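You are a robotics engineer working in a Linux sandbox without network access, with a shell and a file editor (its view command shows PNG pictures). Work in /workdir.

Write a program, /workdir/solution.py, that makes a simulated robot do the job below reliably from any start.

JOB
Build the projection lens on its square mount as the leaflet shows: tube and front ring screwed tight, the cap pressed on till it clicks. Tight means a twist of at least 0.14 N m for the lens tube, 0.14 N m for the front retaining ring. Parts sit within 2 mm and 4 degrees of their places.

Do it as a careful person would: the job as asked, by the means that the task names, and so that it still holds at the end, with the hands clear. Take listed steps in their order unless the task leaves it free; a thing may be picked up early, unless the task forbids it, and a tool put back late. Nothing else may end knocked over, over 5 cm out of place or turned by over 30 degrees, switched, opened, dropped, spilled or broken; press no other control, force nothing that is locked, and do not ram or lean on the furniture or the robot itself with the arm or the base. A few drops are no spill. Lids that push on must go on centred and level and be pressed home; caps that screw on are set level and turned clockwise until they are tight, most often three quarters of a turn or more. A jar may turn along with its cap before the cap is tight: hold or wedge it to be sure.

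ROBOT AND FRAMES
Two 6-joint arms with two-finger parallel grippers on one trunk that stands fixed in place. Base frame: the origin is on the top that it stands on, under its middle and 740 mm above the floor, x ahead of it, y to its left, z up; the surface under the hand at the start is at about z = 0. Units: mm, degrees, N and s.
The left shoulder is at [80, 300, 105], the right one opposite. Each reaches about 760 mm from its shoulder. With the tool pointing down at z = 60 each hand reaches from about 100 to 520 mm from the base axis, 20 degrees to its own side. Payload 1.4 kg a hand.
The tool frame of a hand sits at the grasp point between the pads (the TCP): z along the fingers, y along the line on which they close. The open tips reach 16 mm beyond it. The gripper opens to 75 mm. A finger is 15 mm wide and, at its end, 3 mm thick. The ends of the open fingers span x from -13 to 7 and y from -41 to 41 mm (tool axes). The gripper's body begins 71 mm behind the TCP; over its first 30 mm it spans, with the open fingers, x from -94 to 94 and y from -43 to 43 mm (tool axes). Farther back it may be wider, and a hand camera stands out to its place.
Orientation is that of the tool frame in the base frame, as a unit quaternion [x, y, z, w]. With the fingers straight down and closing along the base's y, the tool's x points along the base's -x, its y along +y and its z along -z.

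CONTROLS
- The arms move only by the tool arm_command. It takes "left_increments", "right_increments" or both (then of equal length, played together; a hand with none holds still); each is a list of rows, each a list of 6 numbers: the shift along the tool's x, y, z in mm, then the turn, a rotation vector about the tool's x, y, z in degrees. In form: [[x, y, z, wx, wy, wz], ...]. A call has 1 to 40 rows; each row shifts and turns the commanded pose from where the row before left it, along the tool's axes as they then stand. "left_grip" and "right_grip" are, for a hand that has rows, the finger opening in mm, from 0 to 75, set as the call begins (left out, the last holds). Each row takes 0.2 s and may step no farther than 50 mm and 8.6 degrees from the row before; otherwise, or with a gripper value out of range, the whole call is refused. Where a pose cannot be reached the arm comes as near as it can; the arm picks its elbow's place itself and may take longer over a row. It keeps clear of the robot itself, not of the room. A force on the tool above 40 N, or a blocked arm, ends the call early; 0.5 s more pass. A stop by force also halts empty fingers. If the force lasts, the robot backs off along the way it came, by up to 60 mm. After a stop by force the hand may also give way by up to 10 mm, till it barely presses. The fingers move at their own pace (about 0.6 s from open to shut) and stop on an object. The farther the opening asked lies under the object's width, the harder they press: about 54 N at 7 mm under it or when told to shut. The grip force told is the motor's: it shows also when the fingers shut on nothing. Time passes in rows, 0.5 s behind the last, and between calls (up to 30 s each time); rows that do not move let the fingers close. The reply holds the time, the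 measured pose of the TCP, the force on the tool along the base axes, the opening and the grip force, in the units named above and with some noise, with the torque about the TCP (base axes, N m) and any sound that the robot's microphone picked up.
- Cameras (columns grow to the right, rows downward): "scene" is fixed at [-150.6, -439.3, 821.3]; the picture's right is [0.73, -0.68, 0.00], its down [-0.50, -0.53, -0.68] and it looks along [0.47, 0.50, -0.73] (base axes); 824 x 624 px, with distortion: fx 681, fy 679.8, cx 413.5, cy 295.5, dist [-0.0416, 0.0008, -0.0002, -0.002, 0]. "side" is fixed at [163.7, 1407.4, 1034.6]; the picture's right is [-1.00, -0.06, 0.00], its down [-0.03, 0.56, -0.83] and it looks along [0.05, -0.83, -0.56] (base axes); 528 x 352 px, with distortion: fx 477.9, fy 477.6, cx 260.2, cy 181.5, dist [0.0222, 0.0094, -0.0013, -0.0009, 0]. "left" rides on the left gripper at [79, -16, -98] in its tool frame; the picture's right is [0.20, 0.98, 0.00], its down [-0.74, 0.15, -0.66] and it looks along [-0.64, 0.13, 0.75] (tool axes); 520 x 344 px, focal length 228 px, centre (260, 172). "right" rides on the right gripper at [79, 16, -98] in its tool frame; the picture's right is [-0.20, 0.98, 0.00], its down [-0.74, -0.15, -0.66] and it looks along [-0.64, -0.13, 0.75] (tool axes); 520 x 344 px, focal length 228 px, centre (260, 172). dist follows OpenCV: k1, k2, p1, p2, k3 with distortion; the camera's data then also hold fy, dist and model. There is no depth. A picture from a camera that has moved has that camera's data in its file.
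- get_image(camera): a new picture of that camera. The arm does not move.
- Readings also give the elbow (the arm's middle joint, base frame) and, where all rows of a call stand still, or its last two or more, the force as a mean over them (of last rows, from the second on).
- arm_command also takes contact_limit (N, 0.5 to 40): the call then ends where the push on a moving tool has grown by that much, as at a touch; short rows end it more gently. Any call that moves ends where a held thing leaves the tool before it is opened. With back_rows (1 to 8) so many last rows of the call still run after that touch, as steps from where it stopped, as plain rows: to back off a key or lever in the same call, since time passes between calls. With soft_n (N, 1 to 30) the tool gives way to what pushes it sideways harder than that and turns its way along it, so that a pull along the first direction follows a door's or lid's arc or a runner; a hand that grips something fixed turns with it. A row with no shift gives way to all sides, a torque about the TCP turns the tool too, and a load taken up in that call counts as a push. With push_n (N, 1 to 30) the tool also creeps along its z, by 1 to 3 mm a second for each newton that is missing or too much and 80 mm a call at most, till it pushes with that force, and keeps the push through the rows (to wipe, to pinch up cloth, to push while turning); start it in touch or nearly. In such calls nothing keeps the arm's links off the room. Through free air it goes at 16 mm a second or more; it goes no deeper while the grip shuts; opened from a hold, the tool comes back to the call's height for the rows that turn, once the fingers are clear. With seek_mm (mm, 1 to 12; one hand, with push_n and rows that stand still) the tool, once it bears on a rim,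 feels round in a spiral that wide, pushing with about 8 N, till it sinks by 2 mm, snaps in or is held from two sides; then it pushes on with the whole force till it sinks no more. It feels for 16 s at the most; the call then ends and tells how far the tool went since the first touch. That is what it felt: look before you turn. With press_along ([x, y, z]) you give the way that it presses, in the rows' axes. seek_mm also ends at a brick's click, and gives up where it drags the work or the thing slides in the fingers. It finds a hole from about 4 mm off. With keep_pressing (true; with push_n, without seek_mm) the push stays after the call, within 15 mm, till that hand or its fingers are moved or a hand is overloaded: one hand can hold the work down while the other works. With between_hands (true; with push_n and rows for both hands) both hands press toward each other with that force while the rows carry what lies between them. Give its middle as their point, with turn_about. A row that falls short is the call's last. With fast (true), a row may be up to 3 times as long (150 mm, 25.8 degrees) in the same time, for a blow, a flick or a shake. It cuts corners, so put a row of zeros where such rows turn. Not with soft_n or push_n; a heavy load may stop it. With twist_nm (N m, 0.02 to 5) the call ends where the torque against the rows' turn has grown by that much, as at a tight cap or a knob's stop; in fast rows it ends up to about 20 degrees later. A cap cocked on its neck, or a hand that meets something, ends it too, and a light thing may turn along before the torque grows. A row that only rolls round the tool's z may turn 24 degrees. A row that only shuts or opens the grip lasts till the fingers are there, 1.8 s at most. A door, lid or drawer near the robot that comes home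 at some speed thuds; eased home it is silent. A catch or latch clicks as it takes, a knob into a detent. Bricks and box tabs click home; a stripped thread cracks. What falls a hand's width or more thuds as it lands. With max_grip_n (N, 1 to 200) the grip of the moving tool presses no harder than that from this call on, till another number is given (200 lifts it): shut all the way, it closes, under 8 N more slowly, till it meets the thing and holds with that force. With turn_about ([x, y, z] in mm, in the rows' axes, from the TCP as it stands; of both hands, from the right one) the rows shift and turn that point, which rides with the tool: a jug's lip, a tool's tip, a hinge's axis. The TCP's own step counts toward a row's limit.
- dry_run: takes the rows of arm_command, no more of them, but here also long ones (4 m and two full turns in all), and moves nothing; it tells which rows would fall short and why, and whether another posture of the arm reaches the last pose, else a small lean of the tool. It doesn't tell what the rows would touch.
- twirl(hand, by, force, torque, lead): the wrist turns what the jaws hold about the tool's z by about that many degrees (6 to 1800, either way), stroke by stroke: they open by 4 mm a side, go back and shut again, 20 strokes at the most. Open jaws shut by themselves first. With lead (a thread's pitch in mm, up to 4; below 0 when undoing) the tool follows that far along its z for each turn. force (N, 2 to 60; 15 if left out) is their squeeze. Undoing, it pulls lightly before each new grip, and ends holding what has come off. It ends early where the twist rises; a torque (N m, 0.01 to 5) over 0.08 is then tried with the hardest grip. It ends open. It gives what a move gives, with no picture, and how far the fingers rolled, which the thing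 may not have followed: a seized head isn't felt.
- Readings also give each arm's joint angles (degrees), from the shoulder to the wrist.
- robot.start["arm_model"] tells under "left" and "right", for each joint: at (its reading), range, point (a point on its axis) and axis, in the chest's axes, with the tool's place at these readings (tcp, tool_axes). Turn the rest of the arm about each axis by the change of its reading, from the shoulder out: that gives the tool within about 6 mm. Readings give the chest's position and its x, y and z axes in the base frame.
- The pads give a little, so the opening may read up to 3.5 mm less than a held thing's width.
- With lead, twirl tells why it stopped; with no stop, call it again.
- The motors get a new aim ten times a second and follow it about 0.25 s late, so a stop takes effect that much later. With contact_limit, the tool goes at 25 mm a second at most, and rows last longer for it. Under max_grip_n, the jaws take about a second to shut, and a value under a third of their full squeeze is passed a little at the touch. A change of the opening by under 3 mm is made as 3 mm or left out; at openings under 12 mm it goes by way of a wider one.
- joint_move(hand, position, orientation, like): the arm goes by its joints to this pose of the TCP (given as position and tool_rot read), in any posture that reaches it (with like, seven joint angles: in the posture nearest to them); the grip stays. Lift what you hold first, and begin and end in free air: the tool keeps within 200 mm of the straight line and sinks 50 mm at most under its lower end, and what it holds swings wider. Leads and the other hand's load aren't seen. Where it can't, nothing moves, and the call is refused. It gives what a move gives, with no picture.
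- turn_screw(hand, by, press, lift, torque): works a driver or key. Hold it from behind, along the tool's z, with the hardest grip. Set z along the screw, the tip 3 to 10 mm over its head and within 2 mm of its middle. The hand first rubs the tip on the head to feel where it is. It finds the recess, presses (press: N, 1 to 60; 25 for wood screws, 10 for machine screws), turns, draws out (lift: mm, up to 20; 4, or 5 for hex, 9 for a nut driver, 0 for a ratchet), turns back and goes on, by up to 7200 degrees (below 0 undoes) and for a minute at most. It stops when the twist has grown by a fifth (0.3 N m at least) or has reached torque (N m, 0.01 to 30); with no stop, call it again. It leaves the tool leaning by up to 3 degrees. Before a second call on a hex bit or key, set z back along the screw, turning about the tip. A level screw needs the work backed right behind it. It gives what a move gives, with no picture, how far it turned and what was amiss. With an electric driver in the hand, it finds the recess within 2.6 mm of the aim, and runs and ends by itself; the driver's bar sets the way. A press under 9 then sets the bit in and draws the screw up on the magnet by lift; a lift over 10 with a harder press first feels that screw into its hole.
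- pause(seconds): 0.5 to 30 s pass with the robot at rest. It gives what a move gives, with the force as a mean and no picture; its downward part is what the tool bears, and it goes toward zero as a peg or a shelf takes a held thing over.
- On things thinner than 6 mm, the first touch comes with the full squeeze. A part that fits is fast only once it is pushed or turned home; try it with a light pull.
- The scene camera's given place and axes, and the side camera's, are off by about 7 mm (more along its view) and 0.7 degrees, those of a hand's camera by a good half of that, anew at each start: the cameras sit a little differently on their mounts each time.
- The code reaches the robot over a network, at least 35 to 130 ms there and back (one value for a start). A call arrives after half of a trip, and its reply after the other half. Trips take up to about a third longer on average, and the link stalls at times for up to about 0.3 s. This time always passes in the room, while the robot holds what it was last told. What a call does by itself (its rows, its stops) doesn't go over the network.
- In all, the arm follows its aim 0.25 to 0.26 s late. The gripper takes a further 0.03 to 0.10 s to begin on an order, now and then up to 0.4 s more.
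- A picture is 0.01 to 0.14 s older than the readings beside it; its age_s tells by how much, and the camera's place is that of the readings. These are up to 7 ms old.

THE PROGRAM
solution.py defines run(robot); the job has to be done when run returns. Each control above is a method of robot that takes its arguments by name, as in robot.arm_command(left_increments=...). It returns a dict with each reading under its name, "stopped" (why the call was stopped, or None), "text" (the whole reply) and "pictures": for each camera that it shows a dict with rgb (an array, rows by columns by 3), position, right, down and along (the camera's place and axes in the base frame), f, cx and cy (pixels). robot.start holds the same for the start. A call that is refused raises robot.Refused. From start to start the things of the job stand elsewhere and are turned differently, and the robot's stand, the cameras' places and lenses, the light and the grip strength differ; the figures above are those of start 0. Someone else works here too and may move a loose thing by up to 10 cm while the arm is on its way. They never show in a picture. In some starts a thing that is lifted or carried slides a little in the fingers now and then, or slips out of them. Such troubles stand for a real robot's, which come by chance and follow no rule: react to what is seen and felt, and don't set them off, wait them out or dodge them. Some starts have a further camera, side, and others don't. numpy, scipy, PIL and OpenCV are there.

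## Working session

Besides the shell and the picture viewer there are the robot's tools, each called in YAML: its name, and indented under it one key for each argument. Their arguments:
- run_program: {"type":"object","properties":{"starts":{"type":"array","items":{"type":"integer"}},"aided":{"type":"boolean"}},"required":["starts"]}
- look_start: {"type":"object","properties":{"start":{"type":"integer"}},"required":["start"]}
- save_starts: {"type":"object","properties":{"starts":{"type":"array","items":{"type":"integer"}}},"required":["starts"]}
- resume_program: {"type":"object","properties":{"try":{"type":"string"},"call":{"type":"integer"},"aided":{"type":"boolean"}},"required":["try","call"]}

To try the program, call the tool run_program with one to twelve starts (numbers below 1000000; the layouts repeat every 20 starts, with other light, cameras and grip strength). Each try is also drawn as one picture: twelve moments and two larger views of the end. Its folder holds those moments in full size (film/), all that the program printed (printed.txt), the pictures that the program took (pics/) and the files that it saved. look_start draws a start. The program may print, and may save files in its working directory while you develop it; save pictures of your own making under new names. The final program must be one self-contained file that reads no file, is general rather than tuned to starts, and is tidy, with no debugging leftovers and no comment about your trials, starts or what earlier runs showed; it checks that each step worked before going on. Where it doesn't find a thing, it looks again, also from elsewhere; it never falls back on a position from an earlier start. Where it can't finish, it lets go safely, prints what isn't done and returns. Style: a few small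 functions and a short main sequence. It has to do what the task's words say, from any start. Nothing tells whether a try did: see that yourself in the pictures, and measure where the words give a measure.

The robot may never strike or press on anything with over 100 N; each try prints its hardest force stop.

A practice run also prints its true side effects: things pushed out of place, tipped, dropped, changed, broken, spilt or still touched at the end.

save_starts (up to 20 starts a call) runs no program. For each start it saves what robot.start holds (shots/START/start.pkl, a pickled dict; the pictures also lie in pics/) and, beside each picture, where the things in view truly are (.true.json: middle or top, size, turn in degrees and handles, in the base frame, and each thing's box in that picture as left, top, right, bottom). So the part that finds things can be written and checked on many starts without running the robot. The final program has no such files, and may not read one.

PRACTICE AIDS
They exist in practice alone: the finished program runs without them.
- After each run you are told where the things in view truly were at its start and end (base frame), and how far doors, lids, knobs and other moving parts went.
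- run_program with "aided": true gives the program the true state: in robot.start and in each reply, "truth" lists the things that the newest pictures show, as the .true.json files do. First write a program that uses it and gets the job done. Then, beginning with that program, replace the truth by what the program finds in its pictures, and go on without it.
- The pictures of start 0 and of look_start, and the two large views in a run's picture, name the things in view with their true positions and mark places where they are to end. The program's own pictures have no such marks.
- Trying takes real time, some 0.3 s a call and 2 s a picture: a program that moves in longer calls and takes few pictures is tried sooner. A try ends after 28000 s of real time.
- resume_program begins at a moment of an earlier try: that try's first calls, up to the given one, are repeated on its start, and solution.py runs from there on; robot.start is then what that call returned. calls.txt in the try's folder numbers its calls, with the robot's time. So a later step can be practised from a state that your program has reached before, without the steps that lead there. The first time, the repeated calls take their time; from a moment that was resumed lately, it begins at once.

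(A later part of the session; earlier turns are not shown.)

View /tmp/m.png

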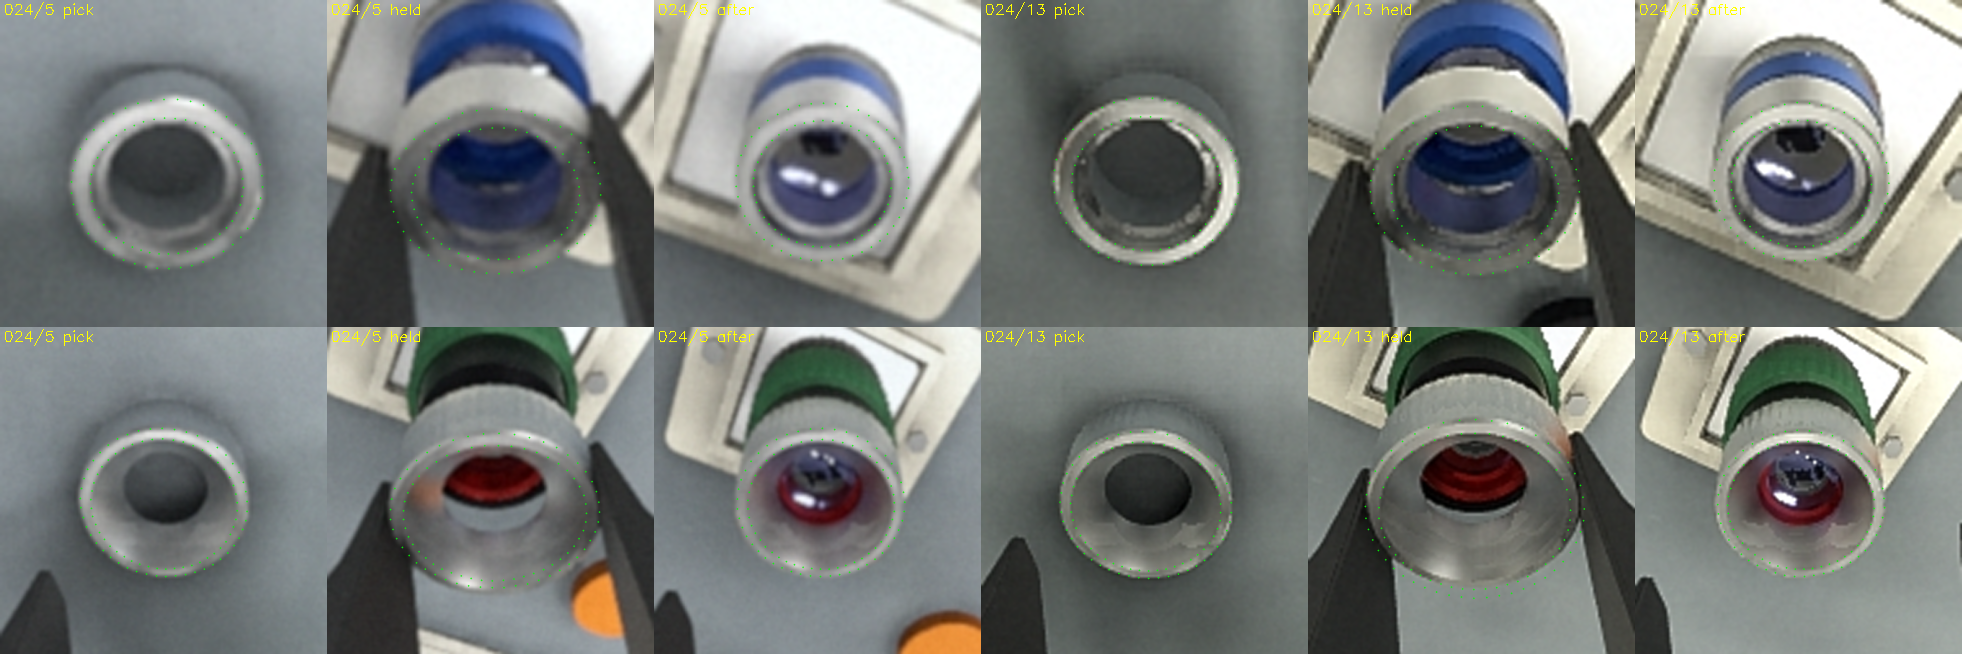

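View /tmp/m2.png

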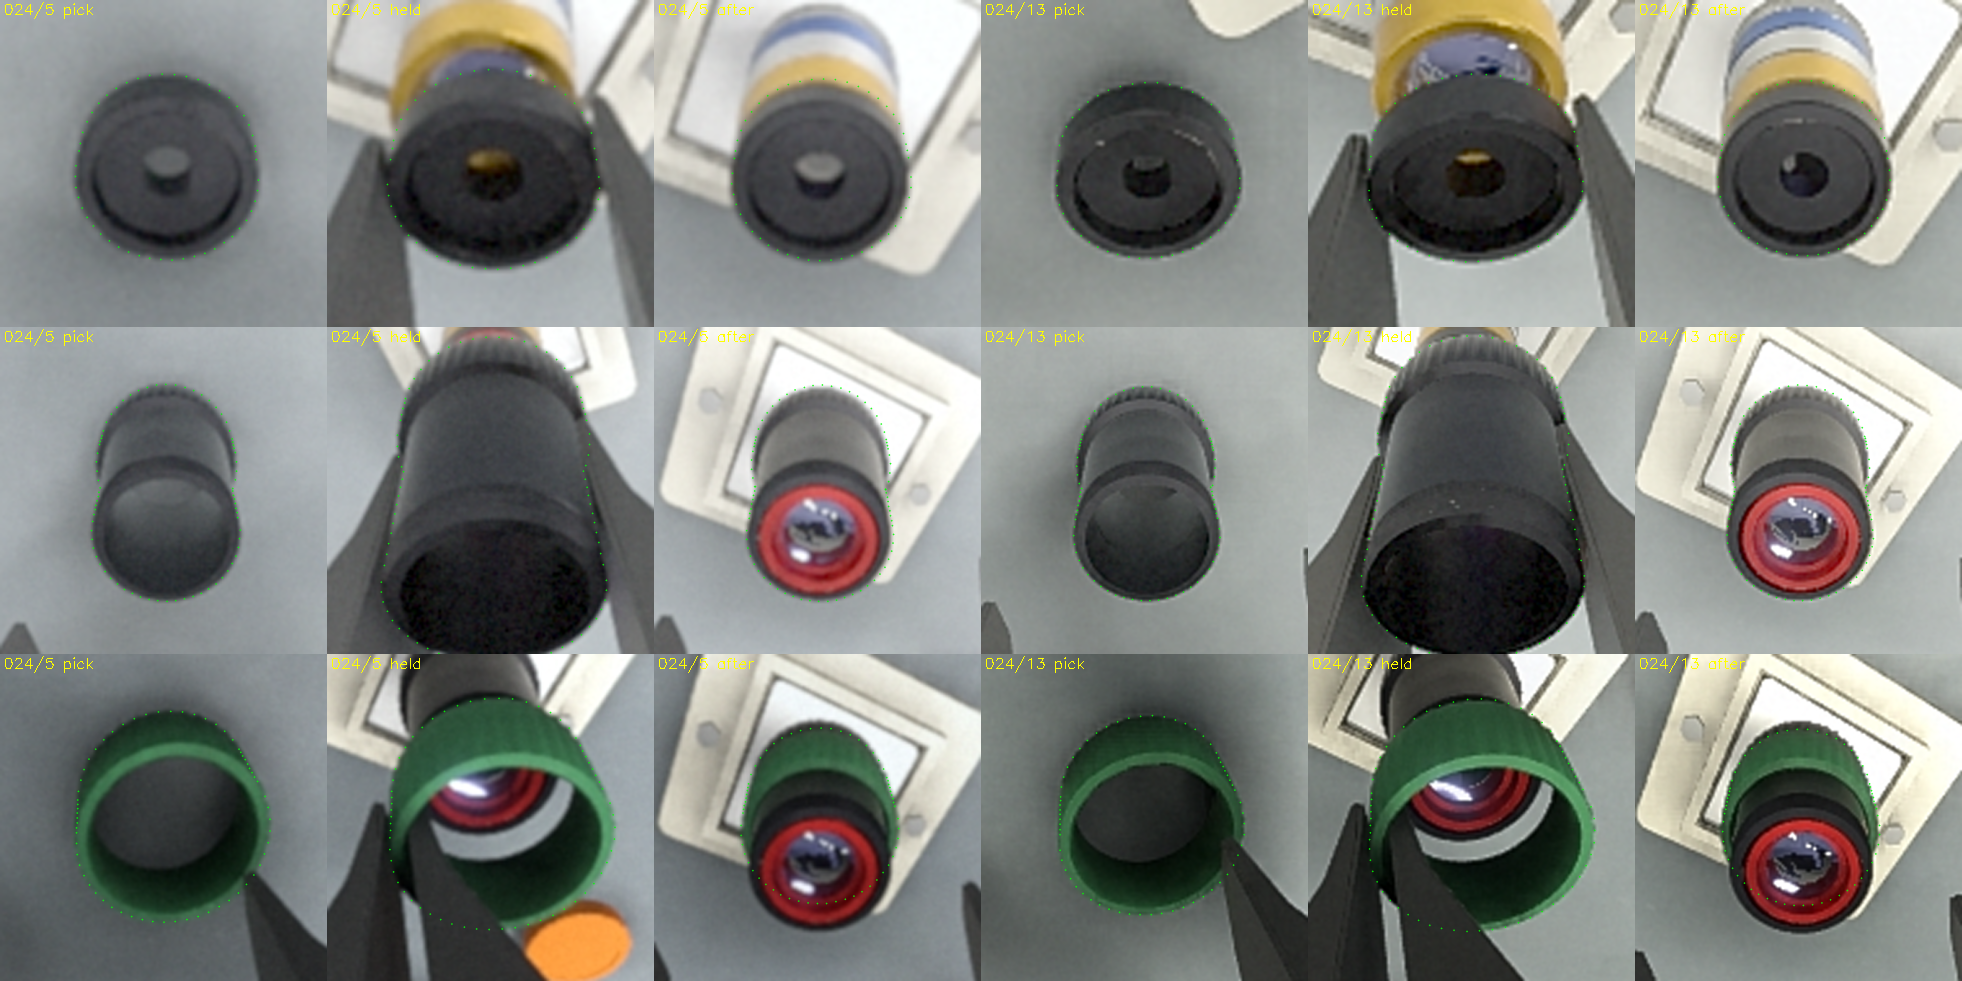

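```bash
cd /workdir && wc -l src/*.py dev/*.py && cat src/a_base.py src/b_const.py src/c_view.py src/d_arm.py
```

```text
   63 src/a_base.py
   18 src/b_const.py
  147 src/c_view.py
  228 src/d_arm.py
  116 src/e_parts.py
   55 src/f_find.py
  170 src/g_bench.py
  190 src/h_moves.py
  160 src/i_build.py
   49 dev/base0.py
   47 dev/cal1.py
   50 dev/cal2.py
   38 dev/cal3.py
    9 dev/ed.py
   49 dev/harness.py
   30 dev/kin.py
   11 dev/mont.py
   41 dev/offl.py
   29 dev/plan20.py
    8 dev/runner.py
   35 dev/tips.py
   46 dev/vis0.py
 1589 total
"""Builds the projection lens on its square mount, step by step as the leaflet shows.

All lengths are in mm. A pose is a pair (position, rotation matrix) in the base frame. The pose
of a part is the middle of its foot, with its own z along its axis.
"""
from copy import copy
from dataclasses import dataclass
from itertools import chain, product

import cv2
import numpy as np
from scipy.spatial.transform import Rotation

X, Y, Z = np.eye(3)
DEG = np.pi / 180
norm = np.linalg.norm


class Trouble(Exception):
    """A step did not work."""


def turn(vector):
    return cv2.Rodrigues(np.asarray(vector, float))[0]


def turn_between(start, end):
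    return Rotation.from_matrix(end @ start.T).as_rotvec()


def heading(vector):
    return np.arctan2(vector[1], vector[0])


def wrap(angle):
    return (angle + np.pi) % (2 * np.pi) - np.pi


def flat(vector):
    return vector * [1, 1, 0]


def pointing_down(yaw, pitch=0.0):
    """Tool axes with the camera looking toward yaw; a positive pitch lifts the camera."""
    return turn(Z * yaw) @ np.diag([-1.0, 1.0, -1.0]) @ turn(Y * pitch)


def lean(axes):
    return np.arccos(np.clip(axes[2, 2], -1, 1))


def shifted(pose, shift):
    return pose[0] + shift, pose[1]


def compose(outer, inner):
    return outer[0] + outer[1] @ inner[0], outer[1] @ inner[1]


def inverse(pose):
    return -pose[1].T @ pose[0], pose[1].T


BRIGHT = np.ones(3, np.float32) / 3
PLATE = np.array([45.35, 52.43, 8.0])  # half length, half width and height of the fixture's plate
GRID_STEP = 2.5
GRID = np.stack(np.meshgrid(np.arange(30, 620, GRID_STEP), np.arange(-680, 680, GRID_STEP), [0.0]), -1)[:, :, 0]
EDGE_NOISE = 0.5  # px
JOINTS = [0, 1, 3, 4, 5, 6]
FINGER_TIP = np.array([6.7, 2.0, 16.0])
SHAKE = np.array([0.9, 1.2, -1.2, 1.8, 1.2, 1.5]) * DEG
BITE = np.array([0, 0, 12.0])  # the point between the fingers that is set on a part's axis
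LOOKOUTS = [  # swing, roll and reach of the hand
    (65, 80, 270), (45, 80, 270), (20, 80, 270), (0, 100, 260), (-5, 30, 250), (25, -60, 270),
    (5, -100, 260), (-18, -80, 230)]
HAND = np.array([  # balls round one half of the hand: x, y, z, radius, share of the opening in y
    [-3, 2, 10, 6, 0.5], [-12, 6, -15, 12, 0.5], [-25, 12, -38, 18, 0.5], [-25, 15, -58, 18, 0.5],
    [-55, 15, -58, 18, 0.5], [-80, 15, -62, 16, 0.5], [-82, 35, -72, 14, 0], [-18, 35, -72, 14, 0],
    [-44, 0, -110, 30, 0], [84, 16, -105, 20, 0]])


# ---------------------------------------------------------------- pictures

class View:
    """A picture with the pose of its camera."""

    def __init__(self, picture, pose=None):
        self.rgb = cv2.GaussianBlur(picture["rgb"].astype(np.float32), (0, 0), 0.7)
        self.eye, self.axes = pose or camera_pose(picture)
        self.focal = np.array([picture["f"], picture.get("fy", picture["f"])])
        self.centre = np.array([picture["cx"], picture["cy"]]) - 0.5
        self.dist = picture.get("dist")

    def moved(self, pose):
        """The same picture with its camera's pose given anew."""
        view = copy(self)
        view.eye, view.axes = pose
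        return view

    def project(self, points):
        local = (points - self.eye) @ self.axes
        spot = np.clip(local[..., :2] / np.maximum(local[..., 2:], 1e-3), -1.5, 1.5)
        if self.dist is not None:
            k1, k2, p1, p2, k3 = self.dist
            x, y = spot[..., 0], spot[..., 1]
            r = x * x + y * y
            gain = 1 + r * (k1 + r * (k2 + r * k3))
            spot = np.stack([x * gain + 2 * p1 * x * y + p2 * (r + 2 * x * x),
                             y * gain + 2 * p2 * x * y + p1 * (r + 2 * y * y)], -1)
        return spot * self.focal + self.centre

    def inside(self, pixels):
        return np.all((pixels > 2) & (pixels < np.array(self.rgb.shape[1::-1]) - 3), -1)

    def read(self, pixels):
        """The colours at an array of pixels of shape (n, m, 2)."""
        return cv2.remap(self.rgb, pixels.astype(np.float32), None, cv2.INTER_CUBIC,
                         borderMode=cv2.BORDER_REPLICATE)

    def plan(self, level):
        """The picture laid flat on the table's grid at a height, and where it holds."""
        pixels = self.project(GRID + level * Z)
        steep = norm(GRID - flat(self.eye), axis=-1) < 1.7 * self.eye[2]
        return self.read(pixels), self.inside(pixels) & steep


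def camera_pose(picture):
    axes = np.array([picture["right"], picture["down"], picture["along"]]).T
    return np.array(picture["position"], float), Rotation.from_matrix(axes).as_matrix()


def find_edges(view, points, tangents, outward, shade, reach):
    """Near each point of an outline, where the shade drops on the way outward."""
    pixels = view.project(points)
    normals = (view.project(points + 0.1 * tangents) - pixels)[:, ::-1] * [1, -1]
    normals /= norm(normals, axis=1, keepdims=True) + 1e-9
    normals *= np.sign(np.sum(normals * (view.project(points + 0.1 * outward) - pixels), 1))[:, None]
    steps = np.arange(-reach - 1, reach + 1.01, 0.5)
    profile = view.read(pixels[:, None] + steps[:, None] * normals[:, None]) @ shade
    drop, steps = profile[:, :-2] - profile[:, 2:], steps[2:-2]
    before, here, after = drop[:, :-2], drop[:, 1:-1], drop[:, 2:]
    peaks = np.maximum(here, 0) * (here > before) * (here >= after)
    best = np.arange(len(points)), np.argmax(peaks * np.exp(-0.5 * (steps / reach) ** 2), 1)
    bend = np.minimum(before[best] - 2 * here[best] + after[best], -1e-6)
    shift = steps[best[1]] + np.clip(0.25 * (before[best] - after[best]) / bend, -0.5, 0.5)
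    return normals, shift, peaks[best] * view.inside(pixels)


@dataclass
class Fit:
    pose: tuple
    information: np.ndarray
    match: float


def track(view, shape, pose, spread, reaches=(6, 4, 3, 2, 2, 1.5)):
    """Moves a pose till the shape's outline lies on the edges of the picture.

    spread is how far the pose may be off: three shifts and three turns, along the base axes.
    """
    prior, moved = np.diag(1 / np.square(spread)), np.zeros(6)
    for reach in reaches:
        points, tangents, outward = edges_at(view, shape, pose)
        normals, shift, strength = find_edges(view, points, tangents, outward, shape.shade, reach)
        pixels = view.project(points)
        slope = np.stack([np.sum((view.project(points + 0.1 * axis) - pixels) * normals, 1) * 10
                          for axis in (X, Y, Z)], 1)
        slope = np.hstack([slope, np.cross(points - pose[0], slope)])
        clear = np.clip(strength / max(4.0, 0.4 * np.percentile(strength, 70)), 0, 1) ** 2
        step = np.zeros(6)
        for scale in reach * np.array([1, 0.5, 0.3, 0.22, 0.22]):
            weight = clear / (1 + ((shift - slope @ step) / scale) ** 2) ** 2 / EDGE_NOISE ** 2
            information = slope.T @ (slope * weight[:, None])
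            step = np.linalg.solve(information + prior, slope.T @ (weight * shift) - prior @ moved)
        moved += step
        pose = pose[0] + step[:3], turn(step[3:]) @ pose[1]
    return Fit(pose, information, float(np.mean(clear * (np.abs(shift - slope @ step) < 0.7))))


def edges_at(view, shape, pose):
    points, tangents, outward = shape.outline(pose[1].T @ (view.eye - pose[0]))
    return pose[0] + points @ pose[1].T, tangents @ pose[1].T, outward @ pose[1].T


def slide(view, shape, poses, slack):
    """These poses, each slid over the table by up to slack to where it fits best; the best first."""
    steps = np.arange(-slack, slack + 1, 1.5)
    shifts = np.stack(np.meshgrid(steps, steps, [0.0]), -1).reshape(-1, 1, 3)
    tries = []
    for pose in poses:
        points, _, outward = edges_at(view, shape, pose)
        inner, outer = (view.read(view.project(shifts + points + way * outward)) @ shape.shade
                        for way in (-1.7, 2.0))
        scores = np.clip(inner - outer, -10, 40).mean(1)
        tries.append((scores.max(), shifted(pose, shifts[scores.argmax(), 0])))
    return [pose for _, pose in sorted(tries, key=lambda pair: -pair[0])]


def likely_spots(view, inner, outer, shade, count):
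    """The places on the table where a level ring of points stands out most from the one round it."""
    plan, seen = view.plan(inner[0, 2])
    kernel = np.zeros((61, 61), np.float32)
    for points, sign in ((inner, 1), (outer, -1)):
        cells = np.rint(points / GRID_STEP).astype(int) + 30
        np.add.at(kernel, (cells[:, 1], cells[:, 0]), sign / len(points))
    scores = cv2.GaussianBlur(cv2.filter2D(plan @ shade, -1, kernel), (0, 0), 0.7) * seen
    peaks = (scores == cv2.dilate(scores, np.ones((13, 13)))) & (scores > 4)
    order = np.argsort(-scores[peaks])[:count]
    return list(zip(scores[peaks][order], GRID[peaks][order]))


def finger_tip(view, guess):
    """The pixel of the dark finger's point near a guess, or None if its backdrop isn't plain."""
    corner = guess.astype(int) - [25, 22]
    patch = view.rgb[corner[1]:corner[1] + 50, corner[0]:corner[0] + 50] @ BRIGHT
    patch = cv2.resize(patch, None, fx=4, fy=4, interpolation=cv2.INTER_CUBIC)
    level = (np.percentile(patch[-30:], 12) + np.median(patch[:80])) / 2
    labels = cv2.connectedComponents((patch < level).astype(np.uint8))[1]
    rows, columns = np.nonzero(labels == 1 + np.argmax(np.bincount(labels[-1], minlength=2)[1:]))
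    if len(rows) == 0 or rows.min() < 16:
        return None
    top, middle = rows.min(), columns[rows < rows.min() + 6].mean()
    around = patch[top - 16:top - 8, max(0, int(middle) - 20):int(middle) + 20]
    if np.ptp(around) > 0.25 * level or abs(around.mean() / np.median(patch[:80]) - 1) > 0.2:
        return None
    return corner + np.array([middle + 0.5, top]) / 4 - 0.5


# ---------------------------------------------------------------- arms

class Arm:
    """One arm, moved and read in true poses.

    Its readings are off by a zero error in each joint, and its camera sits a little off its
    stated place. Both are learnt from pictures of the fixture and of the finger tips.
    """

    def __init__(self, robot, side):
        self.robot, self.side = robot, side
        model, chest = robot.start["arm_model"][side], np.array(robot.start["chest position"])
        self.home = np.radians(model["at"])[JOINTS]
        self.limits = np.radians(model["range"])[JOINTS].T
        self.points = np.array(model["point"])[JOINTS] + chest
        self.spins = np.array(model["axis"])[JOINTS]
        self.spins /= norm(self.spins, axis=1, keepdims=True)
        self.tool = (np.array(model["tcp"]) + chest,
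                     Rotation.from_matrix(np.array(model["tool_axes"]).T).as_matrix())
        self.base = flat(self.points[0])
        self.errors = np.zeros(12)  # joint zeros, camera turn, base shift
        self.doubt = np.diag(np.square([1.6 * DEG] * 6 + [0.25 * DEG] * 3 + [15, 15, 1.5]))
        self.load = None  # the part in the hand and its pose in the tool frame
        self.take(robot.start)
        self.aim = self.joints.copy()
        self.stated_camera = compose(inverse(self.forward(self.joints)[:2]),
                                     camera_pose(robot.start["pictures"][side]))
        self.camera_shifts = []
        self.learn_camera(robot.start["pictures"][side])

    def forward(self, joints):
        """The tool's pose, and the point and axis of each joint."""
        pose, points, spins = (np.zeros(3), np.eye(3)), [], []
        for point, spin, angle in zip(self.points, self.spins, joints - self.home):
            points.append(pose[0] + pose[1] @ point)
            spins.append(pose[1] @ spin)
            axes = turn(spin * angle)
            pose = compose(pose, (point - axes @ point, axes))
        return *compose(pose, self.tool), np.array(points), np.array(spins)

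    def solve(self, pose, joints, rounds=30):
        """The joint angles for a pose, and how far they miss it."""
        for _ in range(rounds):
            place, axes, points, spins = self.forward(joints)
            miss = np.r_[pose[0] - place, 200 * turn_between(axes, pose[1])]
            if norm(miss) < 0.02:
                break
            slope = np.hstack([np.cross(spins, place - points), 200 * spins])
            step = np.linalg.solve(slope @ slope.T + 20 * np.eye(6), slope @ miss)
            joints = joints + step * min(1, 0.5 / np.abs(step).max())
        return joints, norm(miss)

    def nearest(self, pose, near, margin=1.5):
        """The readings at which the tool truly comes nearest to a pose, and whether it gets there."""
        joints, miss = self.solve((pose[0] - self.errors[9:], pose[1]), near + self.errors[:6])
        joints = joints - self.errors[:6]
        allowed = np.clip(joints, self.limits[0] + margin * DEG, self.limits[1] - margin * DEG)
        return allowed, miss < 0.5 and np.array_equal(allowed, joints)

    def joints_for(self, pose, margin=1.5):
        """The readings at which the tool truly has this pose, or None if it can't get there."""
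        near = self.home.copy()
        near[0], near[5] = self.swing(pose[0]) * self.spins[0, 2], self.roll(pose) * self.spins[5, 2]
        joints, reached = self.nearest(pose, near, margin)
        return joints if reached else None

    def roll(self, pose):
        return wrap(heading(np.cross(pose[1][:, 1], Z)) - self.swing(pose[0]))

    def swing(self, point):
        return heading(point - self.base)

    def pose_at(self, joints):
        place, axes = self.forward(joints + self.errors[:6])[:2]
        return place + self.errors[9:], axes

    @property
    def pose(self):
        return self.pose_at(self.joints)

    @property
    def camera(self):
        """The camera's pose in the tool frame."""
        shift = np.median(self.camera_shifts, 0) if self.camera_shifts else 0
        axes = turn(self.errors[6:9])
        return FINGER_TIP * [1, 0, 1] + axes @ (self.stated_camera[0] + shift - FINGER_TIP * [1, 0, 1]), \
            axes @ self.stated_camera[1]

    def take(self, reply):
        read = (np.array(reply[self.side + "_position"]),
                Rotation.from_quat(reply[self.side + "_tool_rot"]).as_matrix())
        self.joints = self.solve(read, np.radians(reply[self.side + "_joint angles"])[JOINTS])[0]
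        self.width = reply[self.side + "_width"]
        self.reply = reply

    def rows(self, path):
        """The rows that lead the command through a list of joint angles."""
        poses = [self.forward(joints)[:2] for joints in [self.aim, *path]]
        steps = [compose(inverse(a), b) for a, b in zip(poses, poses[1:])]
        return [[*map(float, shift), *map(float, turn_between(np.eye(3), axes) / DEG)]
                for shift, axes in steps]

    def in_short_steps(self, path):
        counts = [int(max(norm(row[:3]) / 45, norm(row[3:]) / 8)) + 1 for row in self.rows(path)]
        return [joints for start, end, count in zip([self.aim, *path], path, counts)
                for joints in np.linspace(start, end, count + 1)[1:]]

    def can_take(self, path):
        """Whether the robot's own body leaves room for these postures."""
        return "every row is in reach" in self.robot.dry_run(**{self.side + "_increments": self.rows(path)})["text"]

    def follow(self, path, grip=None, **options):
        """Plays a path, till its end or till the twist asked for is reached."""
        path = self.in_short_steps(path)
        if grip is not None:
            options[self.side + "_grip"] = float(grip)
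        for first in range(0, len(path), 40):
            piece = path[first:first + 40]
            self.take(self.robot.arm_command(**{self.side + "_increments": self.rows(piece)}, **options))
            stopped = self.reply["stopped"]
            self.aim = self.joints.copy() if stopped else piece[-1]
            if stopped and "torque grew" in stopped:
                return
            if stopped:
                raise Trouble(stopped)

    def path(self, *poses, step=30.0, start=None):
        """Joint angles that lead the tool straight through these poses, but round the arm's base."""
        joints, path = self.aim if start is None else start, []
        for pose in poses:
            last, goal = self.pose_at(joints), self.joints_for(pose)
            if goal is None:
                raise Trouble("a pose is out of reach")
            least = min(220, *(norm(flat(end[0] - self.base)) for end in (last, pose)))
            count = int(max(norm(pose[0] - last[0]) / step, norm(goal - joints) / (7 * DEG))) + 1
            for share in np.arange(1, count + 1) / count:
                place = last[0] + share * (pose[0] - last[0])
                place += flat(place - self.base) * max(0, least / norm(flat(place - self.base)) - 1)
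                blend = joints + share * (goal - joints)
                near, axes = self.pose_at(blend)
                path.append(self.nearest((place, turn(Z * (self.swing(place) - self.swing(near))) @ axes), blend)[0])
            joints = goal
        return path

    def go(self, *poses, step=30.0, **options):
        self.follow(self.path(*poses, step=step), **options)

    def start_afresh(self):
        """Counts the next moves from where the tool has come to hang in free air."""
        self.aim = self.joints.copy()

    def shake(self, joints, size=1.0):
        """A dying shake about these joint angles: it leaves no joint held off by friction."""
        return [joints + SHAKE * size * (-1) ** k * (1 - k / 20) for k in range(21)]

    def settle(self, pose, within=1.0, grip=None):
        """Brings the tool to rest at a pose in free air."""
        for _ in range(3):
            path = self.path(pose)
            self.follow(path + self.shake(path[-1]), grip)
            self.start_afresh()
            if norm((self.pose[0] - pose[0]) * [1, 1, 0.5]) < within:
                break

    def descend(self, pose, step=3.0, press=0.0, free=0.0):
        """Creeps straight down to a pose, steering back onto the line after each step.

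        It steers only while it is more than free above the pose. With press, it leans on what
        it meets by aiming that much deeper, and eases off again. Tells how high it came to rest.
        """
        depth, lead = self.pose[0][2] - pose[0][2], np.zeros(6)
        for _ in range(40):
            height = self.pose[0][2] - pose[0][2]
            if depth <= -(press or 8) or height - depth > 12 or (not press and height < 0.5):
                break
            if height > free:
                lead += 0.6 * (self.nearest(shifted(pose, height * Z), self.joints)[0] - self.joints)
            depth -= step if press else min(max(step, height / 2), height)
            self.follow([self.nearest(shifted(pose, depth * Z), self.joints)[0] + lead])
            LOG('  desc', depth, self.pose[0] - pose[0], turn_between(pose[1], self.pose[1]) / DEG, np.array(self.reply[self.side + '_force']))
        height = self.pose[0][2] - pose[0][2]
        if press:
            self.ease()
        return height

    def ease(self):
        """Takes the strain off whatever the tool leans on."""
        self.follow([self.joints.copy()])

    def grip(self, width, force=None):
        options = {} if force is None else {"max_grip_n": force}
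        self.follow([self.aim], width, **options)

    def look(self):
        picture = self.robot.get_image(camera=self.side)["pictures"][self.side]
        if self.width > 45:
            self.learn_camera(picture)
        return View(picture, compose(self.pose, self.camera))

    def learn_camera(self, picture):
        """Finds the camera's place on the hand from where it sees the two finger tips."""
        view = View(picture, self.stated_camera)
        tips = np.array([(FINGER_TIP + Y * self.width / 2) * [1, way, 1] for way in (1, -1)])
        seen = [finger_tip(view, pixel) for pixel in view.project(tips)]
        if seen[0] is None or seen[1] is None:
            return
        shift = np.zeros(3)
        for _ in range(4):
            pixels = view.project(tips - shift)
            slope = np.stack([(view.project(tips - shift - axis) - pixels).ravel() for axis in (X, Y, Z)], 1)
            miss = (seen - pixels).ravel()
            shift = shift + np.linalg.lstsq(slope, miss, rcond=None)[0]
        if norm(miss) < 2.2 and norm(shift) < 30:
            self.camera_shifts.append(shift)

    def learn_joints(self, fit, mount):
        """Corrects the arm's errors so that the fixture is seen where it stands."""
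        place, axes, points, spins = self.forward(self.joints + self.errors[:6])
        points, spins = np.vstack([points, [place] * 3]) + self.errors[9:], np.vstack([spins, axes.T])
        slope = np.hstack([np.vstack([np.cross(spins, fit.pose[0] - points).T, spins.T]), np.eye(6, 3)])
        miss = np.r_[mount[0] - fit.pose[0], turn_between(fit.pose[1], mount[1])]
        noise = (np.linalg.inv(fit.information + 1e-6 * np.eye(6))
                 + np.diag(np.square([1.0] * 3 + [0.2 * DEG] * 3)))
        gain = self.doubt @ slope.T @ np.linalg.inv(slope @ self.doubt @ slope.T + noise)
        self.errors = self.errors + gain @ miss
        self.doubt = self.doubt - gain @ slope @ self.doubt
```

```bash
cd /workdir && cat src/e_parts.py src/f_find.py src/g_bench.py
```

```text
# ---------------------------------------------------------------- parts

@dataclass(frozen=True)
class Look:
    shade: tuple  # weights of red, green and blue that set a part off from the table
    tint: tuple   # how much redder and bluer than the table it is


@dataclass(eq=False)
class Part:
    """A round part: its shape, its look, and how it is held and seated."""

    name: str
    walls: list   # radius, foot and top of each outer wall
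    look: Look
    hold: float   # height above its foot at which the fingers bite
    rest: float   # height of its foot where it is let go on the lens
    home: float   # height of its foot in the finished lens
    rim: float = 0.0   # on bare metal, which shows by its rim alone: the rim's inner radius
    wall: float = 0.0  # on rubber, which is taken by its wall: the wall's thickness

    @property
    def shade(self):
        return np.float32(self.look.shade)

    @property
    def radius(self):
        return max(radius for radius, _, _ in self.walls)

    @property
    def height(self):
        return self.walls[-1][2]

    @property
    def thickness(self):
        """How thick it is between the fingers."""
        return self.wall or 2 * self.walls[-1][0]

    @property
    def opening(self):
        return min(self.thickness + (16 if self.wall else 22), 75)

    def middle(self, pose):
        return pose[0] + pose[1][:, 2] * self.height / 2

    def outline(self, eye):
        """Points, tangents and outward directions of its edges, as seen from a point."""
        if self.rim:
            edges = [arc(self.radius, self.height, 1), arc(self.rim, self.height, -1)]
            return [np.vstack(part) for part in zip(*edges)]
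        edges = [edge for wall in self.walls for edge in wall_outline(wall, eye)]
        points, tangents, outward = [np.vstack(part) for part in zip(*edges)]
        sight = (points - eye) / norm(points - eye, axis=1, keepdims=True)
        probes = (points + 0.3 * outward)[:, None] + np.arange(-70, 70)[:, None] * sight[:, None]
        off_axis, level = norm(probes[..., :2], axis=-1), probes[..., 2]
        free = ~np.any([(off_axis < radius) & (level > foot) & (level < top)
                        for radius, foot, top in self.walls], (0, 2))
        return points[free], tangents[free], outward[free]

    def lying(self, spot, yaw):
        """Its pose on its side, with its top toward yaw."""
        slope = (self.radius - self.walls[-1][0]) / (0.8 * self.height)
        axes = turn(Z * yaw) @ turn(Y * (np.pi / 2 + slope))
        return spot + Z * (self.radius - 0.3 * slope * self.height) - axes[:, 2] * self.height / 2, axes


class Fixture:
    """The pale plate that holds the mount."""

    shade = BRIGHT

    @staticmethod
    def outline(eye=None):
        along = np.linspace(-1, 1, 20)[:, None]
        sides = [(sign * out, side) for sign in (1, -1) for out, side in ((X, Y), (Y, X))]
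        points = [out * (PLATE @ np.abs(out)) + along * side * (PLATE @ side - 9) + PLATE * Z
                  for out, side in sides]
        return (np.vstack(points), np.repeat([side for _, side in sides], len(along), 0),
                np.repeat([out for out, _ in sides], len(along), 0))


def arc(radius, level, way, count=48):
    angles = np.arange(count) * 2 * np.pi / count
    radial = np.stack([np.cos(angles), np.sin(angles), 0 * angles], 1)
    return radius * radial + level * Z, np.cross(Z, radial), way * radial


def wall_outline(wall, eye):
    """The pieces of a cylinder's silhouette."""
    radius, foot, top = wall
    edges = []
    for level, way in ((foot, -1), (top, 1)):
        points, tangents, radial = arc(radius, level, 1)
        shown = (radial @ eye > radius) != (way * (eye[2] - level) > 0)
        edges.append((points[shown], tangents[shown], (radial + way * Z)[shown] / 2 ** 0.5))
    if norm(eye[:2]) > 1.2 * radius:
        levels = np.arange(foot + 2, top - 1, 3.0)[:, None]
        for way in (1, -1):
            radial = turn(Z * (heading(eye) + way * np.arccos(radius / norm(eye[:2])))) @ X + 0 * levels
            edges.append((radius * radial + levels * Z, Z + 0 * radial, radial))
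    return edges


BLACK, METAL = Look((-0.4, -0.4, -0.4), (0, 0)), Look((0.33, 0.33, 0.33), (0, 0))
BLUE = Part("blue lens cell", [(16.85, 4, 15)], Look((-1, 0, 0.6), (-0.3, 0.45)), 11.5, 19, 19)
SPACER = Part("spacer ring", [(16.85, 4, 16)], METAL, 12.5, 30, 30, rim=13.5)
GOLD = Part("gold lens cell", [(16.85, 4, 17)], Look((0.6, 0, -1), (0.25, -0.6)), 13.5, 42, 42)
STOP = Part("aperture stop", [(16.7, 4, 13)], BLACK, 9.5, 55, 55)
RED = Part("red lens cell", [(16.85, 4, 14)], Look((0.6, -1, 0), (0.95, 0)), 10.5, 64, 64)
TUBE = Part("lens tube", [(24.5, 0, 13.3), (21.1, 13.3, 63)], BLACK, 28, 19.5, 15.5)
GRIP = Part("ribbed grip ring", [(25.4, 0, 26)], Look((-1, 0.6, 0), (-0.35, -0.25)), 20, 66.5, 29, wall=4.5)
FRONT = Part("front retaining ring", [(23.9, 0, 20)], METAL, 10, 76, 72, rim=21)
CAP = Part("orange dust cap", [(27, 0, 12)], Look((0.6, 0, -1), (0.45, -0.5)), 8, 86, 85)
PARTS = [BLUE, SPACER, GOLD, STOP, RED, TUBE, GRIP, FRONT, CAP]


# ---------------------------------------------------------------- finding

def find_fixture(view, guess, slack):
    spread = [slack / 2] * 3 + [0.12 * slack * DEG] * 3
    return track(view, Fixture, slide(view, Fixture, [guess], slack)[0], spread)


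def search_fixture(view):
    """The fixture's pose, if it shows whole anywhere in a picture."""
    points, _, outward = Fixture.outline()
    spots = [(score, (spot, axes)) for axes in map(turn, np.arange(-90, 90, 10)[:, None] * DEG * Z)
             for score, spot in likely_spots(view, (points - 2 * outward) @ axes.T,
                                             (points + 3 * outward) @ axes.T, BRIGHT, 1)]
    for _, pose in sorted(spots, key=lambda pair: -pair[0])[:4]:
        fit = track(view, Fixture, pose, [15] * 3 + [4 * DEG] * 3)
        if fit.match > 0.9:
            return flat(fit.pose[0]), turn(Z * heading(fit.pose[1][:, 0]))
    return None


def has_colour(view, part, pose):
    """Whether the picture has the part's colour just inside its outline."""
    points, _, outward = (edge[:48] if part.rim else edge for edge in edges_at(view, part, pose))
    inner, outer = (np.median(view.read(view.project(points + way * outward)[None])[0], 0)
                    for way in (-1.7, 6))
    ratio = np.log((inner.clip(0) + 10) / (outer.clip(0) + 10))
    tint, wanted = ratio[[0, 2]] - ratio[1], np.array(part.look.tint)
    if wanted.any():
        return norm(tint) > 0.2 and abs(wrap(heading(tint) - heading(wanted))) < 36 * DEG
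    return norm(tint) < 0.12 and (ratio.mean() > 0 if part.rim else ratio.mean() < -0.55)


def find_part(view, part, poses, slack):
    """The part's fit near one of these poses, or None if it isn't there."""
    fits = [track(view, part, pose, [6, 6, 3, 0.005, 0.005, 0.2], (6, 4, 3, 2, 1.5))
            for pose in slide(view, part, poses, slack)[:5] if has_colour(view, part, pose)]
    fit = max(fits, key=lambda fit: fit.match, default=None)
    return fit if fit and fit.match > 0.55 and has_colour(view, part, fit.pose) else None


def search_part(view, part):
    """Every fit of a part, standing or lying, anywhere in a picture."""
    radius = part.walls[-1][0]
    inner, outer = (arc(radius + way, part.height, 1)[0] for way in (-1.5, 3))
    if part.rim:
        outer = np.vstack([outer, arc(part.rim - 2.5, part.height, 1)[0]])
    fits = [find_part(view, part, [(spot, np.eye(3))], 7.5)
            for _, spot in likely_spots(view, inner, outer, part.shade, 4)]
    if part is TUBE:
        inner = np.vstack([arc(size, radius, 1)[0] for size in (8, 18, 28)])
        fits += [find_part(view, part, [part.lying(spot, yaw) for yaw in np.arange(0, 360, 20) * DEG], 15)
                 for _, spot in likely_spots(view, inner, arc(55, radius, 1)[0], part.shade, 6)]
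    return [fit for fit in fits if fit]


# ---------------------------------------------------------------- the bench

class Bench:
    """What is known of the table: the fixture, the lens built so far and the loose parts."""

    def __init__(self, robot):
        self.robot = robot
        self.arms = [Arm(robot, side) for side in ("left", "right")]
        self.mount = None
        self.loose = list(PARTS)
        self.seen = {}  # the fit of each loose part that has been found
        self.top = np.array([0, 0, 23.0])  # the middle of the lens's top, in the fixture's frame

    @property
    def builder(self):
        return self.nearest_arms(self.mount[0])[0]

    def nearest_arms(self, point):
        return sorted(self.arms, key=lambda arm: norm(point - arm.base))

    def notice(self, view):
        """Notes where a picture shows the loose parts."""
        for part in self.loose:
            least = max(0.68, self.seen[part].match - 0.15 if part in self.seen else 0)
            fits = [fit for fit in search_part(view, part)
                    if fit.match > least and norm(flat(part.middle(fit.pose)) - self.mount[0]) > 45]
            if fits:
                self.seen[part] = max(fits, key=lambda fit: fit.match)

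    def obstacles(self, but):
        """Upright blocks with round corners: x, y, half length, half width, radius, top."""
        x, y = self.mount[0][:2]
        blocks = [[0, 0, 0, 0, 65, 120], [x, y, *PLATE[:2], 0, PLATE[2]], [x, y, 34, 34, 0, 14]]
        if but not in self.seen or self.seen[but].pose[0][2] < 12 or is_lying(self.seen[but].pose):
            blocks.append([x, y, 0, 0, 26, self.top[2]])
        for part, fit in self.seen.items():
            place, axes = fit.pose
            for level in (0.2, 0.8) if part is not but else ():
                top = 2 * part.radius if is_lying(fit.pose) else max(place[2], 0) + part.height
                blocks.append([*(place + axes[:, 2] * level * part.height)[:2], 0, 0, part.radius, top])
        return np.array(blocks)

    def gaps(self, points, but=None):
        """How far each point is from the nearest thing on the table."""
        blocks = self.obstacles(but)
        across = norm(np.maximum(np.abs(points[:, None, :2] - blocks[:, :2]) - blocks[:, 2:4], 0), axis=2)
        return np.hypot(np.maximum(across - blocks[:, 4], 0),
                        np.maximum(points[:, None, 2] - blocks[:, 5], 0)).min(1)

    def clearance(self, pose, width, but=None):
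        """How far the hand keeps from the table and from everything but the part it is after."""
        points, radii = hand_balls(pose, width)
        above = np.where(radii > 12, points[:, 2], points[:, 2] + 14)
        return (np.minimum(self.gaps(points, but), above) - radii).min()

    def intrusion(self, pose, width):
        """How far the hand reaches into the space behind the fixture, where the leaflet stands."""
        points, radii = hand_balls(pose, width)
        return max(0, (points[:, 0] + radii - 0.3 * points[:, 2]).max() - self.mount[0][0] - 130)


def hand_balls(pose, width):
    half = HAND[:, :3] + width * HAND[:, 4:] * Y
    return pose[0] + np.vstack([half, half * [1, -1, 1]]) @ pose[1].T, np.tile(HAND[:, 3], 2)


def is_lying(pose):
    return lean(pose[1]) > 45 * DEG


# ---------------------------------------------------------------- getting about

def raised(arm, pose, level):
    """The pose at another height, tipped outward as little as the wrist needs."""
    outward = turn(Z * arm.swing(pose[0])) @ X
    for tip in np.arange(0, 60, 3) * DEG:
        tipped = flat(pose[0]) + level * Z, turn(np.cross(outward, Z) * tip) @ pose[1]
        if arm.joints_for(tipped, 5) is not None:
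            return tipped
    raise Trouble("a place is out of reach")


def headroom(bench, arm, pose):
    """How far the hand and what it holds keep from everything."""
    room = bench.clearance(pose, arm.width)
    if arm.load:
        part, held = arm.load
        place, axes = compose(pose, held)
        rims = place + np.vstack([arc(part.radius, level, 1, 12)[0] for level in (0, part.height)]) @ axes.T
        room = min(room, bench.gaps(rims).min(), rims[:, 2].min() - 12)
    return room


def travel(bench, arm, goal, grip=None):
    """Up, across and down to a pose, no higher than is safe."""
    arm.start_afresh()
    here = arm.pose
    for level in range(55 if arm.load else 100, 175, 12):
        ends = [raised(arm, pose, max(level, pose[0][2])) for pose in (here, goal)]
        across = arm.path(ends[1], step=15, start=arm.joints_for(ends[0]))
        if min(headroom(bench, arm, arm.pose_at(joints)) for joints in across) > 20:
            break
    LOG('  travel', arm.side, level, goal[0])
    arm.go(*ends, goal, grip=grip)


def stand_by(arm, swing=-15, roll=0, reach=200):
    """Lifts the hand high over the table; swing and roll count toward the other arm."""
    inward = -np.sign(arm.base[1]) * DEG
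    goal = arm.base + turn(Z * inward * swing) @ X * reach, pointing_down(inward * (swing + roll))
    goal, here = raised(arm, goal, 160), arm.pose
    if norm(goal[0] - here[0]) > 20 or norm(turn_between(here[1], goal[1])) > 0.2:
        arm.start_afresh()
        arm.go(raised(arm, here, max(here[0][2], 140)), goal)


def call_on(bench, arm):
    """Makes room for an arm."""
    for other in bench.arms:
        if other is not arm:
            stand_by(other)


# ---------------------------------------------------------------- looking

def tour(bench, arms):
    """Pictures of the whole table, from one place after another."""
    for arm in arms:
        call_on(bench, arm)
        for swing, roll, reach in LOOKOUTS:
            stand_by(arm, swing, roll, reach)
            yield arm.look()


def locate_fixture(bench):
    for arm in bench.arms:
        stand_by(arm)
    scene = View(bench.robot.get_image(camera="scene")["pictures"]["scene"])
    for view in chain([scene], tour(bench, bench.arms)):
        bench.mount = search_fixture(view)
        if bench.mount:
            return
    raise Trouble("the fixture was not found")


def calibrate(bench, arm):
    """Looks at the fixture from several sides to learn the arm's errors."""
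    views = tour(bench, [arm])
    while next(views, None) and len(arm.camera_shifts) < 3:
        pass
    swing, distance = arm.swing(bench.mount[0]), norm(bench.mount[0] - arm.base)
    place, slack = arm.base + turn(Z * swing) @ X * min(distance + 10, 400), 36
    for roll in np.array([0, 40, -40, 15]) * DEG / (1 if distance < 450 else 2):
        arm.go(raised(arm, (place, pointing_down(swing + roll)), 115))
        fit = find_fixture(arm.look(), bench.mount, slack)
        LOG('cal', arm.side, fit.match, fit.pose[0] - bench.mount[0])
        if fit.match > 0.6:
            arm.learn_joints(fit, bench.mount)
            slack = 10
    if slack > 10:
        raise Trouble(f"the {arm.side} hand does not see the fixture")


def look_for(bench, parts, arms):
    """Looks round till these parts are found."""
    views = tour(bench, arms)
    while any(part not in bench.seen for part in parts) and (view := next(views, None)):
        bench.notice(view)
```

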